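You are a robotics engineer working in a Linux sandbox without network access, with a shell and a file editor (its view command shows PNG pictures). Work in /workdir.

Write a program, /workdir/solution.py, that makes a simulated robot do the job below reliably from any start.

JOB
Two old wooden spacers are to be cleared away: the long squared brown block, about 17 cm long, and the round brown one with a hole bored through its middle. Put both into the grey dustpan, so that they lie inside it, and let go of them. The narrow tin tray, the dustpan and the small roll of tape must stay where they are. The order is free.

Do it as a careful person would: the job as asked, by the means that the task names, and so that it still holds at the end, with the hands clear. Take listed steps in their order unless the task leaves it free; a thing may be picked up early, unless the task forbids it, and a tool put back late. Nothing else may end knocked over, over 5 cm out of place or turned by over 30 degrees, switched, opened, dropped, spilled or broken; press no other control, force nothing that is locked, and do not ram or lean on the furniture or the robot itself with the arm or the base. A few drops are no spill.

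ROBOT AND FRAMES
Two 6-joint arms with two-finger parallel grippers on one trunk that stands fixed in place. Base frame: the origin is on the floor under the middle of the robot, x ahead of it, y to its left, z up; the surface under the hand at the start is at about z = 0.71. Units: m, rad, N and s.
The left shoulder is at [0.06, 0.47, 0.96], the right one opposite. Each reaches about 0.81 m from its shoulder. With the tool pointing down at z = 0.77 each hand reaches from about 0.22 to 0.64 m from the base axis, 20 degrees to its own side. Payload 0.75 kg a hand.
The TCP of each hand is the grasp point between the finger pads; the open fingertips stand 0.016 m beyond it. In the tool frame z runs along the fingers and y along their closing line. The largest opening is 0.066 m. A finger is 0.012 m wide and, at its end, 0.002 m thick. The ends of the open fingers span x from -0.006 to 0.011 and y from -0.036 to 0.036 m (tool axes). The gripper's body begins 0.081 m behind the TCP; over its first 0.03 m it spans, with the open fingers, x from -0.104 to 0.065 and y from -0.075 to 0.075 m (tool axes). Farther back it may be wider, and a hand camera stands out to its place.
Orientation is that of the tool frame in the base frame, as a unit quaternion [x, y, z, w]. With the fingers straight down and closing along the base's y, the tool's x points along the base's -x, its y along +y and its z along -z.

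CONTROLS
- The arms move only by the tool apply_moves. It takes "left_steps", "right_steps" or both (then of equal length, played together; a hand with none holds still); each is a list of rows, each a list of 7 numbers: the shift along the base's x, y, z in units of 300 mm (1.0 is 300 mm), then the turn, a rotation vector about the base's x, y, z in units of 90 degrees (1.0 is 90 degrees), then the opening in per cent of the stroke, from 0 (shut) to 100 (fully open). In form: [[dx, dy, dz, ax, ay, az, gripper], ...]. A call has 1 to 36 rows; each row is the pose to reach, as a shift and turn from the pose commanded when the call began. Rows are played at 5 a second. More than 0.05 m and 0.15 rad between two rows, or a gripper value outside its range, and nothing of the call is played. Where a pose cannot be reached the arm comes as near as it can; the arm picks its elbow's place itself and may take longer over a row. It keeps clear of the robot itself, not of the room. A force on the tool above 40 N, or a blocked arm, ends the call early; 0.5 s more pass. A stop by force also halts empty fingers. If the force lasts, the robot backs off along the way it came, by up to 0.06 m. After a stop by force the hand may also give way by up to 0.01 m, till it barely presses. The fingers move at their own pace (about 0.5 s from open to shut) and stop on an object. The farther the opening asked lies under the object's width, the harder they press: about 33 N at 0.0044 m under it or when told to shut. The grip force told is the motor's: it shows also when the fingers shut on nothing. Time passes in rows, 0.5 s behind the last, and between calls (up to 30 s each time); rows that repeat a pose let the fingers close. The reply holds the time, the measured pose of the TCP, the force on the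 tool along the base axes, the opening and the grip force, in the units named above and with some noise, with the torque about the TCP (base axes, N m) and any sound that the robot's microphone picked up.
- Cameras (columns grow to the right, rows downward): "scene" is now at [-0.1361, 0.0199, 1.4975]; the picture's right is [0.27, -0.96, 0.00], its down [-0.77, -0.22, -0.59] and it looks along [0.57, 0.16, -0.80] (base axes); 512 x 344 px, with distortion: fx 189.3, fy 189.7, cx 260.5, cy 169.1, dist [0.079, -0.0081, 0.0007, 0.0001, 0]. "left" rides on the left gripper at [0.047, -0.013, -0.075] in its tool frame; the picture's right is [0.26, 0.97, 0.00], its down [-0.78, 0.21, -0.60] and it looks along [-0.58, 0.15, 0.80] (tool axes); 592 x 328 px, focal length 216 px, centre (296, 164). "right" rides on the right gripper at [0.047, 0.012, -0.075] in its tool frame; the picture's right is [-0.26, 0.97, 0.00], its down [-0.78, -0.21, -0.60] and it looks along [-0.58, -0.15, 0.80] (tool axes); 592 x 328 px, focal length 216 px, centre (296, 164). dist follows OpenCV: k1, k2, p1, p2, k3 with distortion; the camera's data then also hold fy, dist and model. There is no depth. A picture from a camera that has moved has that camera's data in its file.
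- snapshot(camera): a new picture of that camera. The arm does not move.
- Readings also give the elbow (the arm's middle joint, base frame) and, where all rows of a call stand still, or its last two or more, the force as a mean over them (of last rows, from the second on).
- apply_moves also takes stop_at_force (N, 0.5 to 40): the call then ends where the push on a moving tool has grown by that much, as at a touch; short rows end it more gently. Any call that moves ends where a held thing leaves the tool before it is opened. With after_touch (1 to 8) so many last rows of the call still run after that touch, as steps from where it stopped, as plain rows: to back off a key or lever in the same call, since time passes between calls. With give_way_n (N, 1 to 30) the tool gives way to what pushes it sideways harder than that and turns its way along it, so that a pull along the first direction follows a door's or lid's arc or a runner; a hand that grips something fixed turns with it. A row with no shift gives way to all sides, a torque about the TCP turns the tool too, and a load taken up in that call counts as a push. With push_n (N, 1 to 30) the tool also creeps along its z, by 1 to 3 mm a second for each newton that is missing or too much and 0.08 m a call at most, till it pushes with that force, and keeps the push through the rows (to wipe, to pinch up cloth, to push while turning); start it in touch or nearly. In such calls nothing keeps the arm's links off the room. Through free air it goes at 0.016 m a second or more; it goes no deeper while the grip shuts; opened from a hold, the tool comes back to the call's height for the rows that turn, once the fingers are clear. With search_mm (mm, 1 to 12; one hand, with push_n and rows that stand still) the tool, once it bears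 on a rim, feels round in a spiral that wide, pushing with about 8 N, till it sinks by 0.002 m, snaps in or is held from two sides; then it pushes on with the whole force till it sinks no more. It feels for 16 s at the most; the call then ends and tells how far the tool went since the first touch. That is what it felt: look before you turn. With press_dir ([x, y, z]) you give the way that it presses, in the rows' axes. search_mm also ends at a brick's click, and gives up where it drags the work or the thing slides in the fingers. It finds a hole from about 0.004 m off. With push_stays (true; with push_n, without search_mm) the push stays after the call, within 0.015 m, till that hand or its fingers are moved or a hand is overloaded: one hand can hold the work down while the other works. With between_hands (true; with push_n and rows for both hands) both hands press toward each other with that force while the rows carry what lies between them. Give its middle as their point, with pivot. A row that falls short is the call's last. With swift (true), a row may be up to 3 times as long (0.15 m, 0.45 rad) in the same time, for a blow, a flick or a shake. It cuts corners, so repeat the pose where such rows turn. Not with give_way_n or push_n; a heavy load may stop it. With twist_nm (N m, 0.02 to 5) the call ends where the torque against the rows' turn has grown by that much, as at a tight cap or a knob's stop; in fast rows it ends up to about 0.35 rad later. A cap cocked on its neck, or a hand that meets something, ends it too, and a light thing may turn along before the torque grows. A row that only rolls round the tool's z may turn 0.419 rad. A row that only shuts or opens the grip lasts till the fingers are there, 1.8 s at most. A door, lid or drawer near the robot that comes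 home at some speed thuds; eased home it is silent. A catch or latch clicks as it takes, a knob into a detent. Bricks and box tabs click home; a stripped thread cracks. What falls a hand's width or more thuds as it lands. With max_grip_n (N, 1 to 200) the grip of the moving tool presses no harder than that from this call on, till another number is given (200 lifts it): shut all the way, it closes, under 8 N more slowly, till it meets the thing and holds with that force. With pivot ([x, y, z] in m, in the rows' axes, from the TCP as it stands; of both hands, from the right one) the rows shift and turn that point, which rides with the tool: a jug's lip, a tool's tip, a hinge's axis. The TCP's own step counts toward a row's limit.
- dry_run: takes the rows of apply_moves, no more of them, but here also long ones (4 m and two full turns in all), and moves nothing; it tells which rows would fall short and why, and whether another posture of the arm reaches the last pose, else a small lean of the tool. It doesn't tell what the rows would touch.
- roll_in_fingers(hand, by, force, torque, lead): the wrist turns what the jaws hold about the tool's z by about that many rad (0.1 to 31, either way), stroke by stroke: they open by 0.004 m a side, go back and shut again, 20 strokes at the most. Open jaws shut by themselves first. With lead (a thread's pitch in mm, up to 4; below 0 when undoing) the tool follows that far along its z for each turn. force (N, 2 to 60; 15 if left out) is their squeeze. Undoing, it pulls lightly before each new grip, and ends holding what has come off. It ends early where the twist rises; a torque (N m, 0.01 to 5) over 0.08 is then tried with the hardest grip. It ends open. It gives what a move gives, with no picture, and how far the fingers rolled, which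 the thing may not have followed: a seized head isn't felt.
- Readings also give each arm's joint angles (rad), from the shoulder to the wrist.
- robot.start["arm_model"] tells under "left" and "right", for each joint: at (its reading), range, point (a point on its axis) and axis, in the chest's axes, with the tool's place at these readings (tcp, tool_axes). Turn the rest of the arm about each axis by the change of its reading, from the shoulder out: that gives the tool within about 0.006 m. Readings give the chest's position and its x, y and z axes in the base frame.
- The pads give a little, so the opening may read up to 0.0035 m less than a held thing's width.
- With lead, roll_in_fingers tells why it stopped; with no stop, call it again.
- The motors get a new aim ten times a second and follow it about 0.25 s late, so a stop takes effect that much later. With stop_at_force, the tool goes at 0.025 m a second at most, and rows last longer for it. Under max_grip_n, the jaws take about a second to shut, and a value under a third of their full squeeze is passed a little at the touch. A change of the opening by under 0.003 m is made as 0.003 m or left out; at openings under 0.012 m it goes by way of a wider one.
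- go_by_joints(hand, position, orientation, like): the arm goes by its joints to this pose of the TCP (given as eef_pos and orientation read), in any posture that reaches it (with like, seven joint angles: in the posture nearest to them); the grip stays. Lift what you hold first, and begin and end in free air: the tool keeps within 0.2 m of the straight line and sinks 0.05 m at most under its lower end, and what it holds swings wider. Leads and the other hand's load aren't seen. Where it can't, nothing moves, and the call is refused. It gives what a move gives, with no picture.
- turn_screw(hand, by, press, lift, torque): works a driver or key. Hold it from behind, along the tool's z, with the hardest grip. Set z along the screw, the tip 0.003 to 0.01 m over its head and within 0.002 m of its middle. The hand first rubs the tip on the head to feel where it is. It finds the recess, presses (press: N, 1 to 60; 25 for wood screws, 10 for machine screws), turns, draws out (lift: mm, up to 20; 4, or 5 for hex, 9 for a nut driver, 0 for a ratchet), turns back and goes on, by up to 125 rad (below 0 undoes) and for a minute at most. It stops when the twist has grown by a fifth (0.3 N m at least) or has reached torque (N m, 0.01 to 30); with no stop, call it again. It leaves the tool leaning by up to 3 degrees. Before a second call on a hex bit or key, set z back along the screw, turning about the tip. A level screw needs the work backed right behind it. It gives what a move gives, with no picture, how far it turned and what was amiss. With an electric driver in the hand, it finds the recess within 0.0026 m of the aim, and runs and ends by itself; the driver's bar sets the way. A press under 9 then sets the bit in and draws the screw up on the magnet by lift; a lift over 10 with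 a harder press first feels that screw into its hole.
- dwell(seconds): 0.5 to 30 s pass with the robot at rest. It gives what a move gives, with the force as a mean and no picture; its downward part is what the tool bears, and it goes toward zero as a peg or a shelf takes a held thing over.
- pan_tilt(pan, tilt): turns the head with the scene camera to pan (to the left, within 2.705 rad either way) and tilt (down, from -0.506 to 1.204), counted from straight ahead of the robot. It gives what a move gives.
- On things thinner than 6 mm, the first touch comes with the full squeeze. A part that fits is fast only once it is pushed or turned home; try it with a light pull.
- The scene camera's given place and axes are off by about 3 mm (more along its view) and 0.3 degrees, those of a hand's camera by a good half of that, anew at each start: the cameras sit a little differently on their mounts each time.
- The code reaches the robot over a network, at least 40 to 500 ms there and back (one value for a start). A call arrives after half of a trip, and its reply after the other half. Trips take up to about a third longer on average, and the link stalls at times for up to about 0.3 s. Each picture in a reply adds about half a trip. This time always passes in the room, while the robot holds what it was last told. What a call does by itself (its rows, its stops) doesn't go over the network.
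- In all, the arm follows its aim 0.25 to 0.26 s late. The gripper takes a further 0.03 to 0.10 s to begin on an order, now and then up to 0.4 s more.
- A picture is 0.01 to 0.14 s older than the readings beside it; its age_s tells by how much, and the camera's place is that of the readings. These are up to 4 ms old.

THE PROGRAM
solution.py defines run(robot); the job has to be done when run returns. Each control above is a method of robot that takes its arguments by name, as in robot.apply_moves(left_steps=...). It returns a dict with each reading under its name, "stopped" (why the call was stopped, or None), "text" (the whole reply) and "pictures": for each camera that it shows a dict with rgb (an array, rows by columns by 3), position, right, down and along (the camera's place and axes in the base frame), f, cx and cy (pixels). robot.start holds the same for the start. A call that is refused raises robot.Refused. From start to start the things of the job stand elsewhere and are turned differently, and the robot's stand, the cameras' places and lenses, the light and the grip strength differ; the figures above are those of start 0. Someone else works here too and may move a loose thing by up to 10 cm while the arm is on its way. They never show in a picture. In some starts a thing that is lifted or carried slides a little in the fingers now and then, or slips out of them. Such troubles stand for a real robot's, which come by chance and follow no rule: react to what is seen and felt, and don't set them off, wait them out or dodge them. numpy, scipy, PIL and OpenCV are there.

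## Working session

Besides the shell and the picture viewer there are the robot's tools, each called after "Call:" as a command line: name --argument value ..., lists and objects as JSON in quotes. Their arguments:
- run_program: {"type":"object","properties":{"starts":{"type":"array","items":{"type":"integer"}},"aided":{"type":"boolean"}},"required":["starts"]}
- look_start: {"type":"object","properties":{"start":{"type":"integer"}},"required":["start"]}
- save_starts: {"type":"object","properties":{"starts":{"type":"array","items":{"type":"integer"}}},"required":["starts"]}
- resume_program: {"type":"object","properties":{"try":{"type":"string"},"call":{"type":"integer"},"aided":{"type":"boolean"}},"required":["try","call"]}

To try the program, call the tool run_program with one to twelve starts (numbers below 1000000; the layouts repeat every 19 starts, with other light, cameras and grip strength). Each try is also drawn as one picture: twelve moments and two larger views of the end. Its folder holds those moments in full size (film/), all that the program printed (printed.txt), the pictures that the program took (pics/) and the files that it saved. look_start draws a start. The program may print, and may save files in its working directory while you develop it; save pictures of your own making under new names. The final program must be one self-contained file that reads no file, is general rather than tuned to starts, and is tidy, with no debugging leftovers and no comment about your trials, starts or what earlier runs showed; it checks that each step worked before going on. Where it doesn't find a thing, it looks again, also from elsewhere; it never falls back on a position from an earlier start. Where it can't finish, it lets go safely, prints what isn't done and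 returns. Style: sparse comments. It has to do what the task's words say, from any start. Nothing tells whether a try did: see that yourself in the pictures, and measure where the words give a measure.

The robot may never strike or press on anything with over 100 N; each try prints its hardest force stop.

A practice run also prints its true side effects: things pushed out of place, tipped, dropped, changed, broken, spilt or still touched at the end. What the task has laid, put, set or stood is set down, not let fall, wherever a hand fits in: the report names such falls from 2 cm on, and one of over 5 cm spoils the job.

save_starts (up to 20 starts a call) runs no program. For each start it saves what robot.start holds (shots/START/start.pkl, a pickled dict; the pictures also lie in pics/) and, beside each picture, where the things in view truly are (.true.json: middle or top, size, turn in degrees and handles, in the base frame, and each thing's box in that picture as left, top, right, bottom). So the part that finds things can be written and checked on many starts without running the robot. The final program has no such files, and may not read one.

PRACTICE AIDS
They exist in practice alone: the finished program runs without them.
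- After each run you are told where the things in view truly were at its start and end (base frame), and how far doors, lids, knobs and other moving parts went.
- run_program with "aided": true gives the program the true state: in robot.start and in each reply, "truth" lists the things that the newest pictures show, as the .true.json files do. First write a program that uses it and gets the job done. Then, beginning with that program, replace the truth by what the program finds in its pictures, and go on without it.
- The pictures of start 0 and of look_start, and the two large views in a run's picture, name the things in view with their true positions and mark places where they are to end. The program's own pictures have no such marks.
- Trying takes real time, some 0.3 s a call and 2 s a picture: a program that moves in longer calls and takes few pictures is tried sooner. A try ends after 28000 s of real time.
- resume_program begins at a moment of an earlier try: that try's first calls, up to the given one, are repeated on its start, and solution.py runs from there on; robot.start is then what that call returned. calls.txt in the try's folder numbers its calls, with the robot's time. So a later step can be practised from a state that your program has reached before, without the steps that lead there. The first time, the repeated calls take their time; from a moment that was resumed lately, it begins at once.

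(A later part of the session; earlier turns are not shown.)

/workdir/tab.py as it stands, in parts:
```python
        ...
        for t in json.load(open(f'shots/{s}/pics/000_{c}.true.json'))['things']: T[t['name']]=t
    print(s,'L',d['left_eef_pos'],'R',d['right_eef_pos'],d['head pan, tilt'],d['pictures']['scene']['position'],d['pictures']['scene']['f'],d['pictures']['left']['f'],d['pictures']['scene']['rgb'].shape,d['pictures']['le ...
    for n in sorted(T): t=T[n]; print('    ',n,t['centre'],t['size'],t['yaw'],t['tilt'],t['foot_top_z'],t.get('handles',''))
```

View /workdir/pics/a.png

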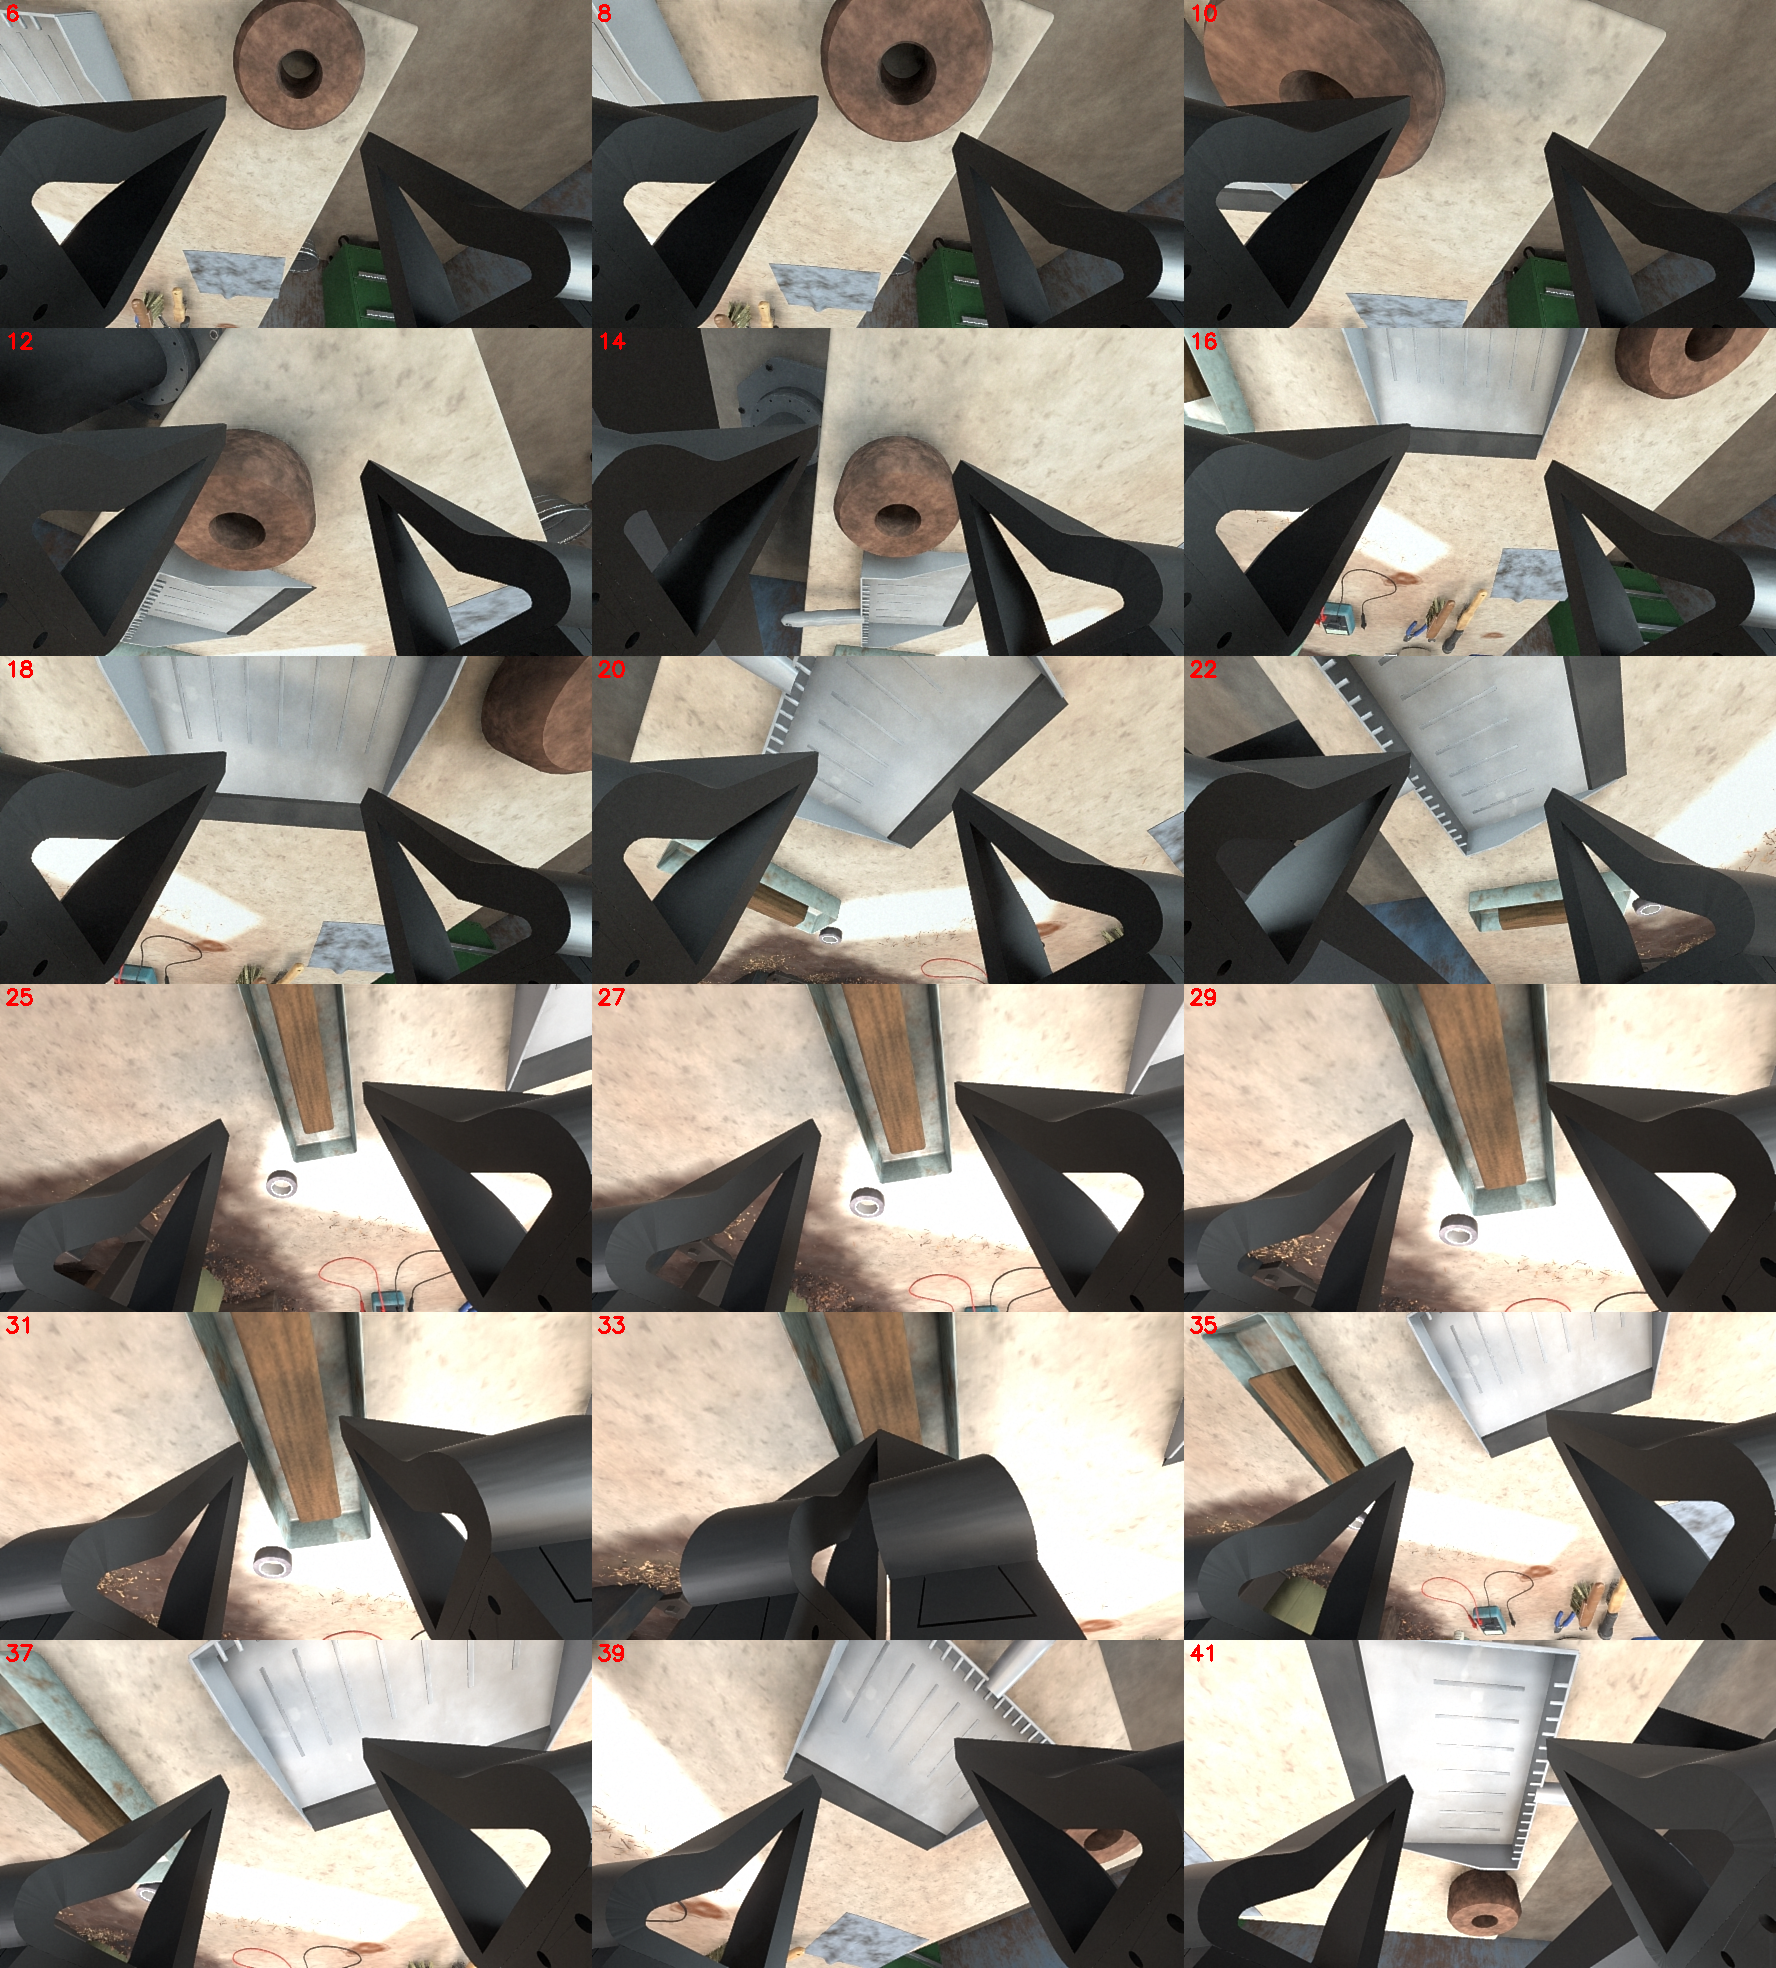

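```bash
cd /workdir; python3 - <<'E'
import cv2,numpy as np,pickle
L=pickle.load(open('runs/004_start5/log.pkl','rb'))
def crop(r,c,x0,y0,w,h,k):
    im=r['pictures'][c]['rgb'][y0:y0+h,x0:x0+w,::-1]
    im=cv2.resize(im,None,fx=k,fy=k,interpolation=cv2.INTER_CUBIC)
    for x in range((x0//20+1)*20,x0+w,20): cv2.putText(im,str(x),(int((x-x0+.5)*k)-10,12),0,0.4,(0,0,255),1); cv2.line(im,(int((x-x0+.5)*k),14),(int((x-x0+.5)*k),20),(0,0,255))
    for y in range((y0//20+1)*20,y0+h,20): cv2.putText(im,str(y),(8,int((y-y0+.5)*k)+4),0,0.4,(0,0,255),1); cv2.line(im,(0,int((y-y0+.5)*k)),(6,int((y-y0+.5)*k)),(0,0,255))
    return im
S=lambda s:pickle.load(open(f'shots/{s}/start.pkl','rb'))
a=crop(L[41],'right',100,0,320,240,2.5); b=crop(L[14],'left',180,200,160,120,5)
c=crop(S(3),'left',80,20,213,160,3.75)[:600,:799]; d=crop(S(4),'right',250,0,266,200,3)
c=cv2.resize(c,(800,600));d=cv2.resize(d,(800,600))
cv2.imwrite('pics/a.png',np.vstack([np.hstack([a,b]),np.hstack([c,d])]))
E
```

```text
(no output)
```

View /workdir/pics/a.png

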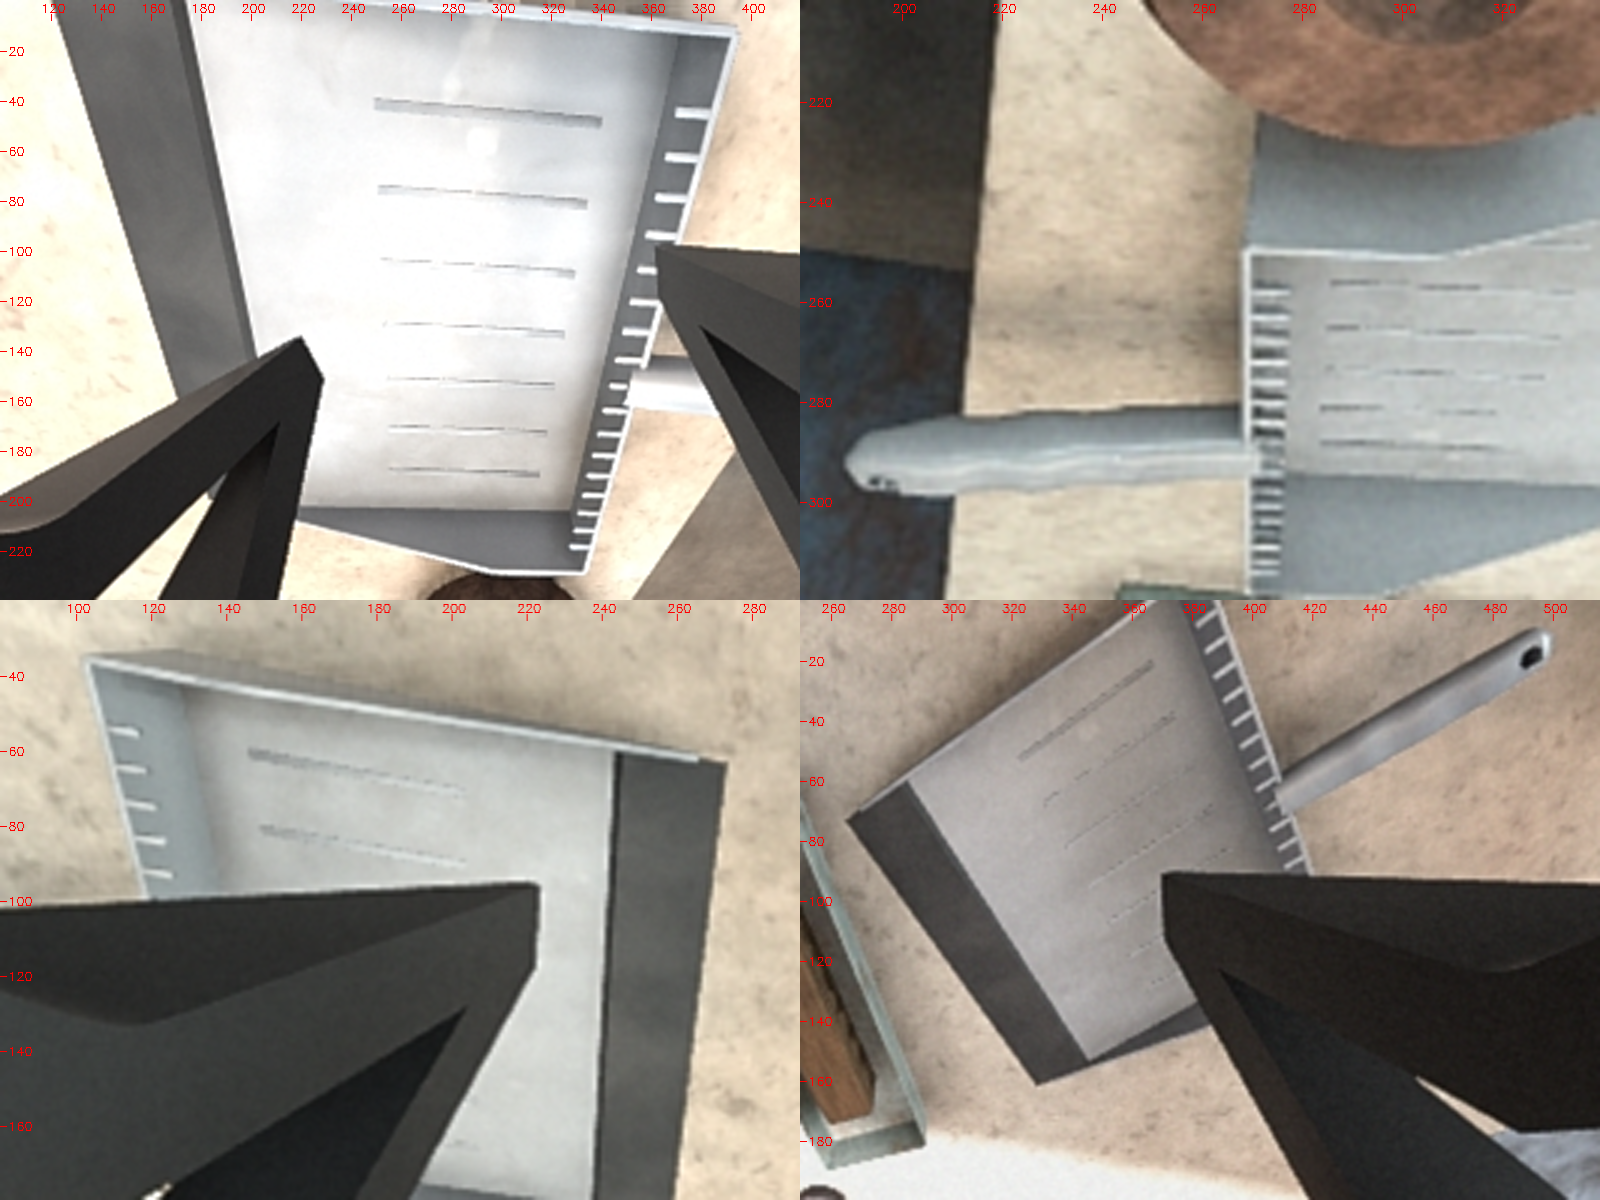

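```bash
cd /workdir; cat > dev.py <<'E'
import cv2,numpy as np,pickle,json
from scipy.spatial.transform import Rotation as Rot
def S(s): return pickle.load(open(f'/workdir/shots/{s}/start.pkl','rb'))
def truth(s):
    T={}
    for c in ['scene','left','right']:
        for t in json.load(open(f'/workdir/shots/{s}/pics/000_{c}.true.json'))['things']: T[t['name'].split()[-1]]=t
    return T
def tr(r): return {t['name'].split()[-1]:t for t in r['truth']}
def proj(p,P,pos=None,R=None):
    if R is None: R=np.array([p['right'],p['down'],p['along']])
    if pos is None: pos=p['position']
    c=(np.asarray(P)-pos)@R.T
    x=c[...,0]/c[...,2];y=c[...,1]/c[...,2]
    if 'dist' in p:
        k1,k2,p1,p2,k3=p['dist'];r2=x*x+y*y;g=1+k1*r2+k2*r2**2+k3*r2**3
        x,y=x*g+2*p1*x*y+p2*(r2+2*x*x),y*g+p1*(r2+2*y*y)+2*p2*x*y
    return np.stack([p['f']*x+p['cx']-.5,p.get('fy',p['f'])*y+p['cy']-.5],-1)
def Rz(a): return Rot.from_euler('z',a,degrees=True).as_matrix()
def tile(ims,n):
    h=max(i.shape[0] for i in ims);w=max(i.shape[1] for i in ims)
    ims=[np.pad(i,((0,h-i.shape[0]),(0,w-i.shape[1]),(0,0))) for i in ims]
    while len(ims)%n: ims.append(ims[0]*0)
    return np.vstack([np.hstack(ims[i:i+n]) for i in range(0,len(ims),n)])
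E
python3 - <<'E'
from dev import *
out=[]
for z in (0.712,0.72,0.765,0.772):
    acc=[]
    for s in range(19):
        p=S(s)['pictures']['scene'];t=truth(s)['dustpan']
        xs=np.arange(-0.2,0.2,0.0005);ys=np.arange(-0.15,0.15,0.0005)
        X,Y=np.meshgrid(xs,ys);P=np.stack([X,Y,0*X],-1)@Rz(t['yaw']).T+[*t['centre'][:2],z]
        uv=proj(p,P).astype('f4')
        acc.append(cv2.remap(p['rgb'],uv[...,0],uv[...,1],cv2.INTER_CUBIC))
    im=np.median(acc,0).astype('u1')[...,::-1].copy()
    for x in range(-20,20,2): cv2.putText(im,str(x),(x*20+395,12),0,0.35,(0,0,255)); cv2.line(im,(x*20+400,14),(x*20+400,60),(0,0,255))
    for y in range(-14,15,2): cv2.putText(im,str(y),(0,y*20+300),0,0.35,(0,0,255)); cv2.line(im,(14,y*20+300),(50,y*20+300),(0,0,255))
    out.append(im)
cv2.imwrite('pics/a.png',tile(out,2))
E
```

```text
(no output)
```

View /workdir/pics/a.png

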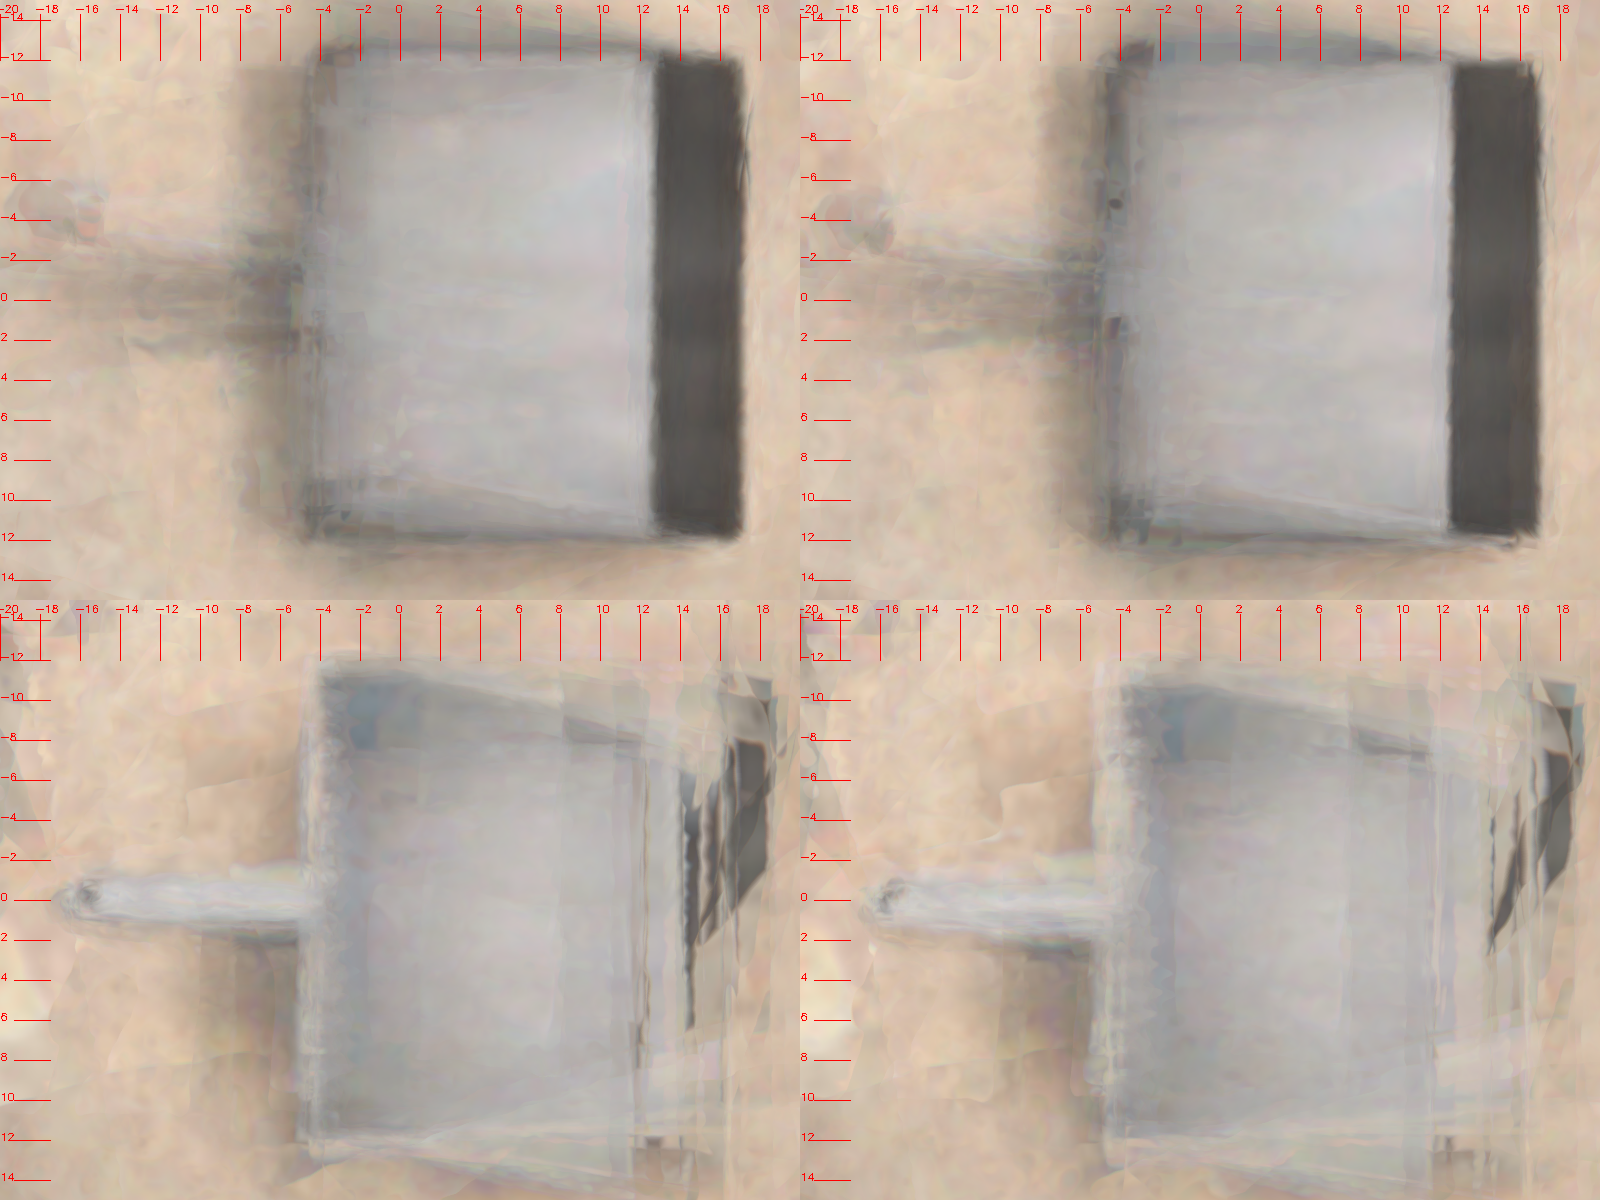

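```bash
cd /workdir; cat > solution.py <<'E'
import numpy as np, pickle
from scipy.spatial.transform import Rotation as Rot
LOG=[]
DOWN=Rot.from_quat([0,1,0,0])
def run(robot):
    st={'r':robot.start}
    def pose(h): return np.array(st['r'][h+'_eef_pos']),Rot.from_quat(st['r'][h+'_orientation'])
    def rows(h,p,R,g,n=None):
        p0,R0=pose(h); d=np.array(p)-p0; w=(R*R0.inv()).as_rotvec()
        n=n or max(2,int(np.ceil(max(np.linalg.norm(d)/0.03,np.linalg.norm(w)/0.12))))
        return [list(d*k/n/0.3)+list(w*k/n/(np.pi/2))+[g] for k in list(range(1,n+1))+[n,n]]
    def go(h,p,R,g=100):
        r=robot.apply_moves(**{h+'_steps':rows(h,p,R,g)}); st['r']=r
        print(h,np.round(p,3),'->',r[h+'_eef_pos'],np.round((Rot.from_quat(r[h+'_orientation'])*R.inv()).as_rotvec(degrees=True),1),r['stopped'],r[h+'_joint angles'])
        return r
    Z=lambda a:Rot.from_euler('z',a,degrees=True)*DOWN
    go('left',[0.25,0.5,1.0],Z(0))
    robot.pan_tilt(pan=0,tilt=0.8)
    H=Rot.from_euler('x',90,degrees=True)*DOWN
    go('right',[0.25,-0.05,1.2],H)
    for a in (-45,0,45,90,135):
        r=go('right',[0.09,0.05,1.28],Rot.from_euler('y',a,degrees=True)*H)
        LOG.append((r,robot.snapshot(camera='scene')))
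    pickle.dump(LOG,open('log.pkl','wb'))
E
```

```text
(no output)
```

Call:
run_program --starts '[3]'

```text
start 3: the program ran to its end; ended at 25 s after 13 calls; force stops 0; side effects: none; picture: runs/005_start3/film.png
truly, at the start (base frame, m): wood offcut middle [0.45, -0.392, 0.739], turned -90.0 degrees; dustpan middle [0.479, -0.103, 0.742], turned 90.0 degrees; bored wood wheel middle [0.365, 0.296, 0.74], turned 15.0 degrees; tin spares tray middle [0.45, -0.392, 0.73], turned 0.0 degrees; insulating tape roll middle [0.65, -0.472, 0.718], turned -90.0 degrees
truly, at the end (base frame, m): wood offcut middle [0.45, -0.392, 0.739], turned -90.0 degrees; dustpan middle [0.479, -0.103, 0.742], turned 90.0 degrees; bored wood wheel middle [0.365, 0.296, 0.74], turned 15.0 degrees
left [0.25 0.5  1.  ] -> [0.2518, 0.5002, 1.0068] [-0.8  0.1  0. ] None [-0.169, -0.536, 0.0, 2.246, 0.012, 1.436, -0.171]
right [ 0.25 -0.05  1.2 ] -> [0.2544, -0.0468, 1.2004] [-0.4  0.4 -0.9] None [0.862, -0.192, 0.0, 1.977, 1.812, 0.719, -0.316]
right [0.09 0.05 1.28] -> [0.0873, 0.0454, 1.2794] [-0.2 -0.4  1. ] None [1.475, -0.138, 0.0, 1.66, 1.126, 0.124, -0.346]
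right [0.09 0.05 1.28] -> [0.0892, 0.0536, 1.28] [-0.6 -0.  -1. ] None [1.491, -0.113, 0.0, 1.627, 0.768, 0.093, 0.803]
right [0.09 0.05 1.28] -> [0.0889, 0.0538, 1.2784] [-0.5  0.2 -0.6] None [1.489, -0.112, 0.0, 1.632, 0.894, 0.094, 1.466]
right [0.09 0.05 1.28] -> [0.0909, 0.0533, 1.2741] [-1.1  0.  -0.9] None [1.487, -0.113, 0.0, 1.641, 0.81, 0.093, 2.33]
right [0.09 0.05 1.28] -> [0.0905, 0.0513, 1.2787] [-0.3 -0.2 -0.9] None [1.487, -0.12, 0.0, 1.641, 0.867, 0.087, 3.06]
```

```bash
cd /workdir; python3 - <<'E'
from dev import *
L=pickle.load(open('runs/005_start3/log.pkl','rb'))
out=[]
for r,s in L:
    p=s['pictures']['scene'];P0=np.array(r['right_eef_pos']);R=Rot.from_quat(r['right_orientation']).as_matrix()
    v=R.T@(p['position']-P0);ang=np.degrees(np.arctan2(v[1],v[0]));print(ang,v)
    if min(abs(ang%90),90-ang%90)>20: continue
    ax=0 if abs(v[1])>abs(v[0]) else 1
    a=np.arange(-0.13,0.13,0.0004);z=np.arange(-0.24,0.04,0.0004)
    A,Zz=np.meshgrid(a,z);P=np.zeros(A.shape+(3,));P[...,ax]=A;P[...,2]=Zz
    uv=proj(p,P@R.T+P0).astype('f4')
    im=cv2.remap(p['rgb'],uv[...,0],uv[...,1],cv2.INTER_CUBIC)[...,::-1]
    im=(255*(im/255.)**0.6).astype('u1').copy()
    for x in range(-12,13,2): cv2.putText(im,str(x),(x*25+320,12),0,0.4,(0,0,255)); cv2.line(im,(x*25+325,14),(x*25+325,700),(0,0,255) if x==0 else (0,160,160))
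    for y in range(-22,4,2): cv2.putText(im,str(y),(0,y*25+600),0,0.4,(0,0,255)); cv2.line(im,(24,y*25+600),(650,y*25+600),(0,0,255) if y==0 else (0,160,160))
    cv2.putText(im,'xy'[ax],(30,690),0,1,(0,0,255),2)
    out.append(im)
cv2.imwrite('pics/a.png',tile(out,3))
E
```

```text
92.22359532304695 [-0.01215046  0.31292598 -0.042615  ]
46.62329264534635 [ 0.21463911  0.2271594  -0.05972528]
1.6462444348755585 [ 0.31373368  0.0090168  -0.05789659]
-42.93707570670392 [ 0.23255468 -0.21638374 -0.06133202]
-88.20390310147619 [ 0.00986287 -0.31452412 -0.05595676]
```

View /workdir/pics/a.png

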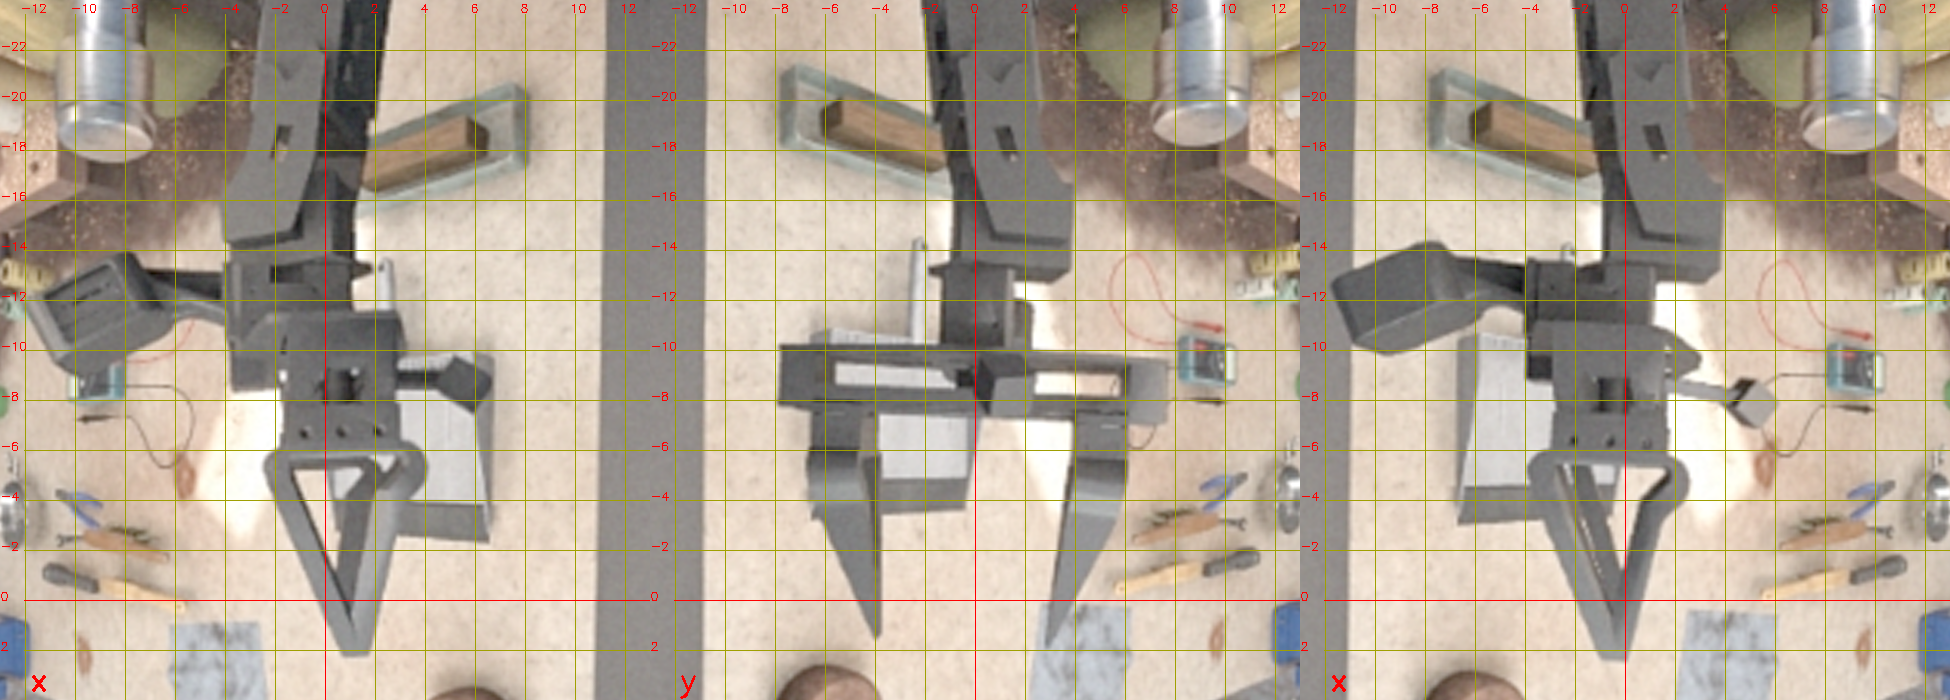

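Call:
save_starts --starts '[19,20,21,22,23,24,25,26,27,28,29,30,31,32,33,34,35,36,37]'

```text
shots/19: start.pkl, pics/000_scene.true.json, pics/000_right.true.json, pics/000_left.true.json
shots/20: start.pkl, pics/000_scene.true.json, pics/000_right.true.json, pics/000_left.true.json
shots/21: start.pkl, pics/000_scene.true.json, pics/000_right.true.json, pics/000_left.true.json
shots/22: start.pkl, pics/000_scene.true.json, pics/000_right.true.json, pics/000_left.true.json
shots/23: start.pkl, pics/000_scene.true.json, pics/000_right.true.json, pics/000_left.true.json
shots/24: start.pkl, pics/000_scene.true.json, pics/000_right.true.json, pics/000_left.true.json
shots/25: start.pkl, pics/000_scene.true.json, pics/000_right.true.json, pics/000_left.true.json
shots/26: start.pkl, pics/000_scene.true.json, pics/000_right.true.json, pics/000_left.true.json
shots/27: start.pkl, pics/000_scene.true.json, pics/000_right.true.json, pics/000_left.true.json
shots/28: start.pkl, pics/000_scene.true.json, pics/000_right.true.json, pics/000_left.true.json
shots/29: start.pkl, pics/000_scene.true.json, pics/000_right.true.json, pics/000_left.true.json
shots/30: start.pkl, pics/000_scene.true.json, pics/000_right.true.json, pics/000_left.true.json
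shots/31: start.pkl, pics/000_scene.true.json, pics/000_right.true.json, pics/000_left.true.json
shots/32: start.pkl, pics/000_scene.true.json, pics/000_right.true.json, pics/000_left.true.json
shots/33: start.pkl, pics/000_scene.true.json, pics/000_right.true.json, pics/000_left.true.json
shots/34: start.pkl, pics/000_scene.true.json, pics/000_right.true.json, pics/000_left.true.json
shots/35: start.pkl, pics/000_scene.true.json, pics/000_right.true.json, pics/000_left.true.json
shots/36: start.pkl, pics/000_scene.true.json, pics/000_right.true.json, pics/000_left.true.json
shots/37: start.pkl, pics/000_scene.true.json, pics/000_right.true.json, pics/000_left.true.json
```

Call:
save_starts --starts '[38,39,40,41,42,43,44,45,46,47,48,49,50,51,52,53,54,55,56]'

```text
shots/38: start.pkl, pics/000_scene.true.json, pics/000_right.true.json, pics/000_left.true.json
shots/39: start.pkl, pics/000_scene.true.json, pics/000_right.true.json, pics/000_left.true.json
shots/40: start.pkl, pics/000_scene.true.json, pics/000_right.true.json, pics/000_left.true.json
shots/41: start.pkl, pics/000_scene.true.json, pics/000_right.true.json, pics/000_left.true.json
shots/42: start.pkl, pics/000_scene.true.json, pics/000_right.true.json, pics/000_left.true.json
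shots/43: start.pkl, pics/000_scene.true.json, pics/000_right.true.json, pics/000_left.true.json
shots/44: start.pkl, pics/000_scene.true.json, pics/000_right.true.json, pics/000_left.true.json
shots/45: start.pkl, pics/000_scene.true.json, pics/000_right.true.json, pics/000_left.true.json
shots/46: start.pkl, pics/000_scene.true.json, pics/000_right.true.json, pics/000_left.true.json
shots/47: start.pkl, pics/000_scene.true.json, pics/000_right.true.json, pics/000_left.true.json
shots/48: start.pkl, pics/000_scene.true.json, pics/000_right.true.json, pics/000_left.true.json
shots/49: start.pkl, pics/000_scene.true.json, pics/000_right.true.json, pics/000_left.true.json
shots/50: start.pkl, pics/000_scene.true.json, pics/000_right.true.json, pics/000_left.true.json
shots/51: start.pkl, pics/000_scene.true.json, pics/000_right.true.json, pics/000_left.true.json
shots/52: start.pkl, pics/000_scene.true.json, pics/000_right.true.json, pics/000_left.true.json
shots/53: start.pkl, pics/000_scene.true.json, pics/000_right.true.json, pics/000_left.true.json
shots/54: start.pkl, pics/000_scene.true.json, pics/000_right.true.json, pics/000_left.true.json
shots/55: start.pkl, pics/000_scene.true.json, pics/000_right.true.json, pics/000_left.true.json
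shots/56: start.pkl, pics/000_scene.true.json, pics/000_right.true.json, pics/000_left.true.json
```

```bash
cd /workdir; ls; ls shots | wc -l; python3 - <<'E'
from dev import *
np.set_printoptions(precision=2,suppress=True,linewidth=200)
for s in (19,38,20): print(s,{k:(v['centre'][:2],v['yaw']) for k,v in truth(s).items()})
rows=[]
for s in range(57):
    p=S(s)['pictures']['scene'];T=truth(s)
    f=np.log(p['rgb'].astype('f4')+8)
    def samp(P):
        uv=proj(p,P).astype('f4').reshape(1,-1,2)
        return np.median(cv2.remap(f,uv[...,0],uv[...,1],cv2.INTER_LINEAR)[0],0)
    a=np.linspace(0,6.28,20);w=np.array(T['wheel']['centre']);b=np.array(T['offcut']['centre']);d=T['dustpan']
    ring=np.c_[np.cos(a),np.sin(a),0*a]
    tab=samp(w+[0.13,-0.03,-0.03]+ring*0.02)
    def c(v): v=v-tab; return [v[1],v[0]-v[1],v[1]-v[2]]
    l=np.linspace(-1,1,20)[:,None]
    pan=lambda P:P@Rz(d['yaw']).T+[*d['centre'][:2],0.71]
    rows.append(list(np.exp(tab)-8)+c(samp(w+[0,0,0.03]+ring*0.042))+c(samp(b+[0,0,0.025]+l*[0.07,0,0]))+c(samp(pan([0.06,0,0.003]+l*[0,0.05,0])))+c(samp(pan([0.15,0,0.003]+l*[0,0.08,0]))))
rows=np.array(rows)
print('table rgb | wheel L,rg,gb | block | pan | lip')
for q in (0,5,50,95,100): print(q,np.percentile(rows,q,0))
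E
```

```text
dev.py
pics
runs
shots
solution.py
start0
tab.py
57
19 {'offcut': ([0.45, -0.302], -90.0), 'dustpan': ([0.585, -0.063], -170.0), 'wheel': ([0.295, 0.241], 74.0), 'tray': ([0.45, -0.302], 0.0)}
38 {'offcut': ([0.45, -0.302], -90.0), 'dustpan': ([0.585, -0.063], -170.0), 'wheel': ([0.295, 0.241], 74.0), 'tray': ([0.45, -0.302], 0.0)}
20 {'offcut': ([0.45, -0.418], -90.0), 'dustpan': ([0.515, -0.127], -174.0), 'wheel': ([0.331, 0.104], 78.0), 'tray': ([0.45, -0.418], 0.0)}
table rgb | wheel L,rg,gb | block | pan | lip
0 [50.36 43.84 40.28 -0.67  0.15  0.04 -0.85  0.1   0.12 -0.22 -0.12 -0.12 -0.99 -0.12 -0.11]
5 [154.44 143.05 132.96  -0.66   0.16   0.04  -0.79   0.14   0.13  -0.18  -0.11  -0.12  -0.95  -0.1   -0.1 ]
50 [228.69 206.87 183.08  -0.61   0.19   0.06  -0.7    0.17   0.17  -0.08  -0.08  -0.1   -0.86  -0.06  -0.08]
95 [254.43 232.34 215.73  -0.36   0.23   0.09  -0.47   0.22   0.21   0.14  -0.03  -0.07  -0.58  -0.01  -0.03]
100 [254.96 252.94 233.06   0.92   0.28   0.12   0.82   0.27   0.23   1.36   0.02  -0.03   0.63   0.03  -0.01]
```

```bash
cd /workdir; python3 - <<'E'
from dev import *
def feat(p):
    f=np.log(cv2.GaussianBlur(p['rgb'].astype('f4'),(0,0),0.6)+10)
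    g=np.stack(np.meshgrid(np.arange(0.28,0.65,0.01),np.arange(-0.45,0.35,0.01),[0.71]),-1).reshape(-1,3)
    uv=proj(p,g);h,w=f.shape[:2];ok=(uv[:,0]>0)&(uv[:,0]<w-1)&(uv[:,1]>0)&(uv[:,1]<h-1)&((g-p['position'])@p['along']>0.05)
    v=f[uv[ok,1].astype(int),uv[ok,0].astype(int)]
    v=v[v[:,1]>np.percentile(v[:,1],50)]
    t=np.median(v,0);d=f-t
    return d,np.exp(t)-10
out=[];st=[]
for s in range(57):
    for c in ('scene','left','right'):
        d,t=feat(S(s)['pictures'][c]); st.append((s,c,t))
def show(s,c):
    p=S(s)['pictures'][c];d,t=feat(p)
    br=d[...,0]-d[...,2]
    im=np.clip(128+br*300,0,255).astype('u1')
    a=np.hstack([p['rgb'][...,::-1],cv2.applyColorMap(im,cv2.COLORMAP_JET)])
    if c=='scene': a=cv2.resize(np.hstack([a[60:240,110:400],a[60:240,622:912]]),None,fx=1.55,fy=1.55)
    else: a=cv2.resize(a,None,fx=.76,fy=.76)
    cv2.putText(a,str(s),(5,20),0,0.7,(0,0,255),2);return a
for c in ('scene','left','right'):
    x=[e for e in st if e[1]==c]
    for key in (lambda e:e[2][1],lambda e:-e[2][1],lambda e:e[2][0]/e[2][2],lambda e:-e[2][0]/e[2][2]):
        e=min(x,key=key);print(e);out.append(show(e[0],c))
cv2.imwrite('pics/a.png',tile(out,2))
E
```

```text
(54, 'scene', array([175.78981, 163.87698, 154.56323], dtype=float32))
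(32, 'scene', array([254.25357, 240.20955, 212.31761], dtype=float32))
(22, 'scene', array([191.45937, 188.83582, 183.67546], dtype=float32))
(52, 'scene', array([247.4484 , 200.79263, 171.74728], dtype=float32))
(27, 'left', array([165.71147, 149.99664, 133.58621], dtype=float32))
(39, 'left', array([252.91687, 240.5754 , 221.89622], dtype=float32))
(47, 'left', array([209.22185, 205.72714, 194.50645], dtype=float32))
(14, 'left', array([203.92264, 171.71964, 149.97102], dtype=float32))
(28, 'right', array([181.4375 , 160.7576 , 142.23828], dtype=float32))
(55, 'right', array([254.33246, 253.59637, 235.47481], dtype=float32))
(1, 'right', array([196.29025, 190.51527, 186.97029], dtype=float32))
(20, 'right', array([253.21228, 216.57913, 192.2794 ], dtype=float32))
```

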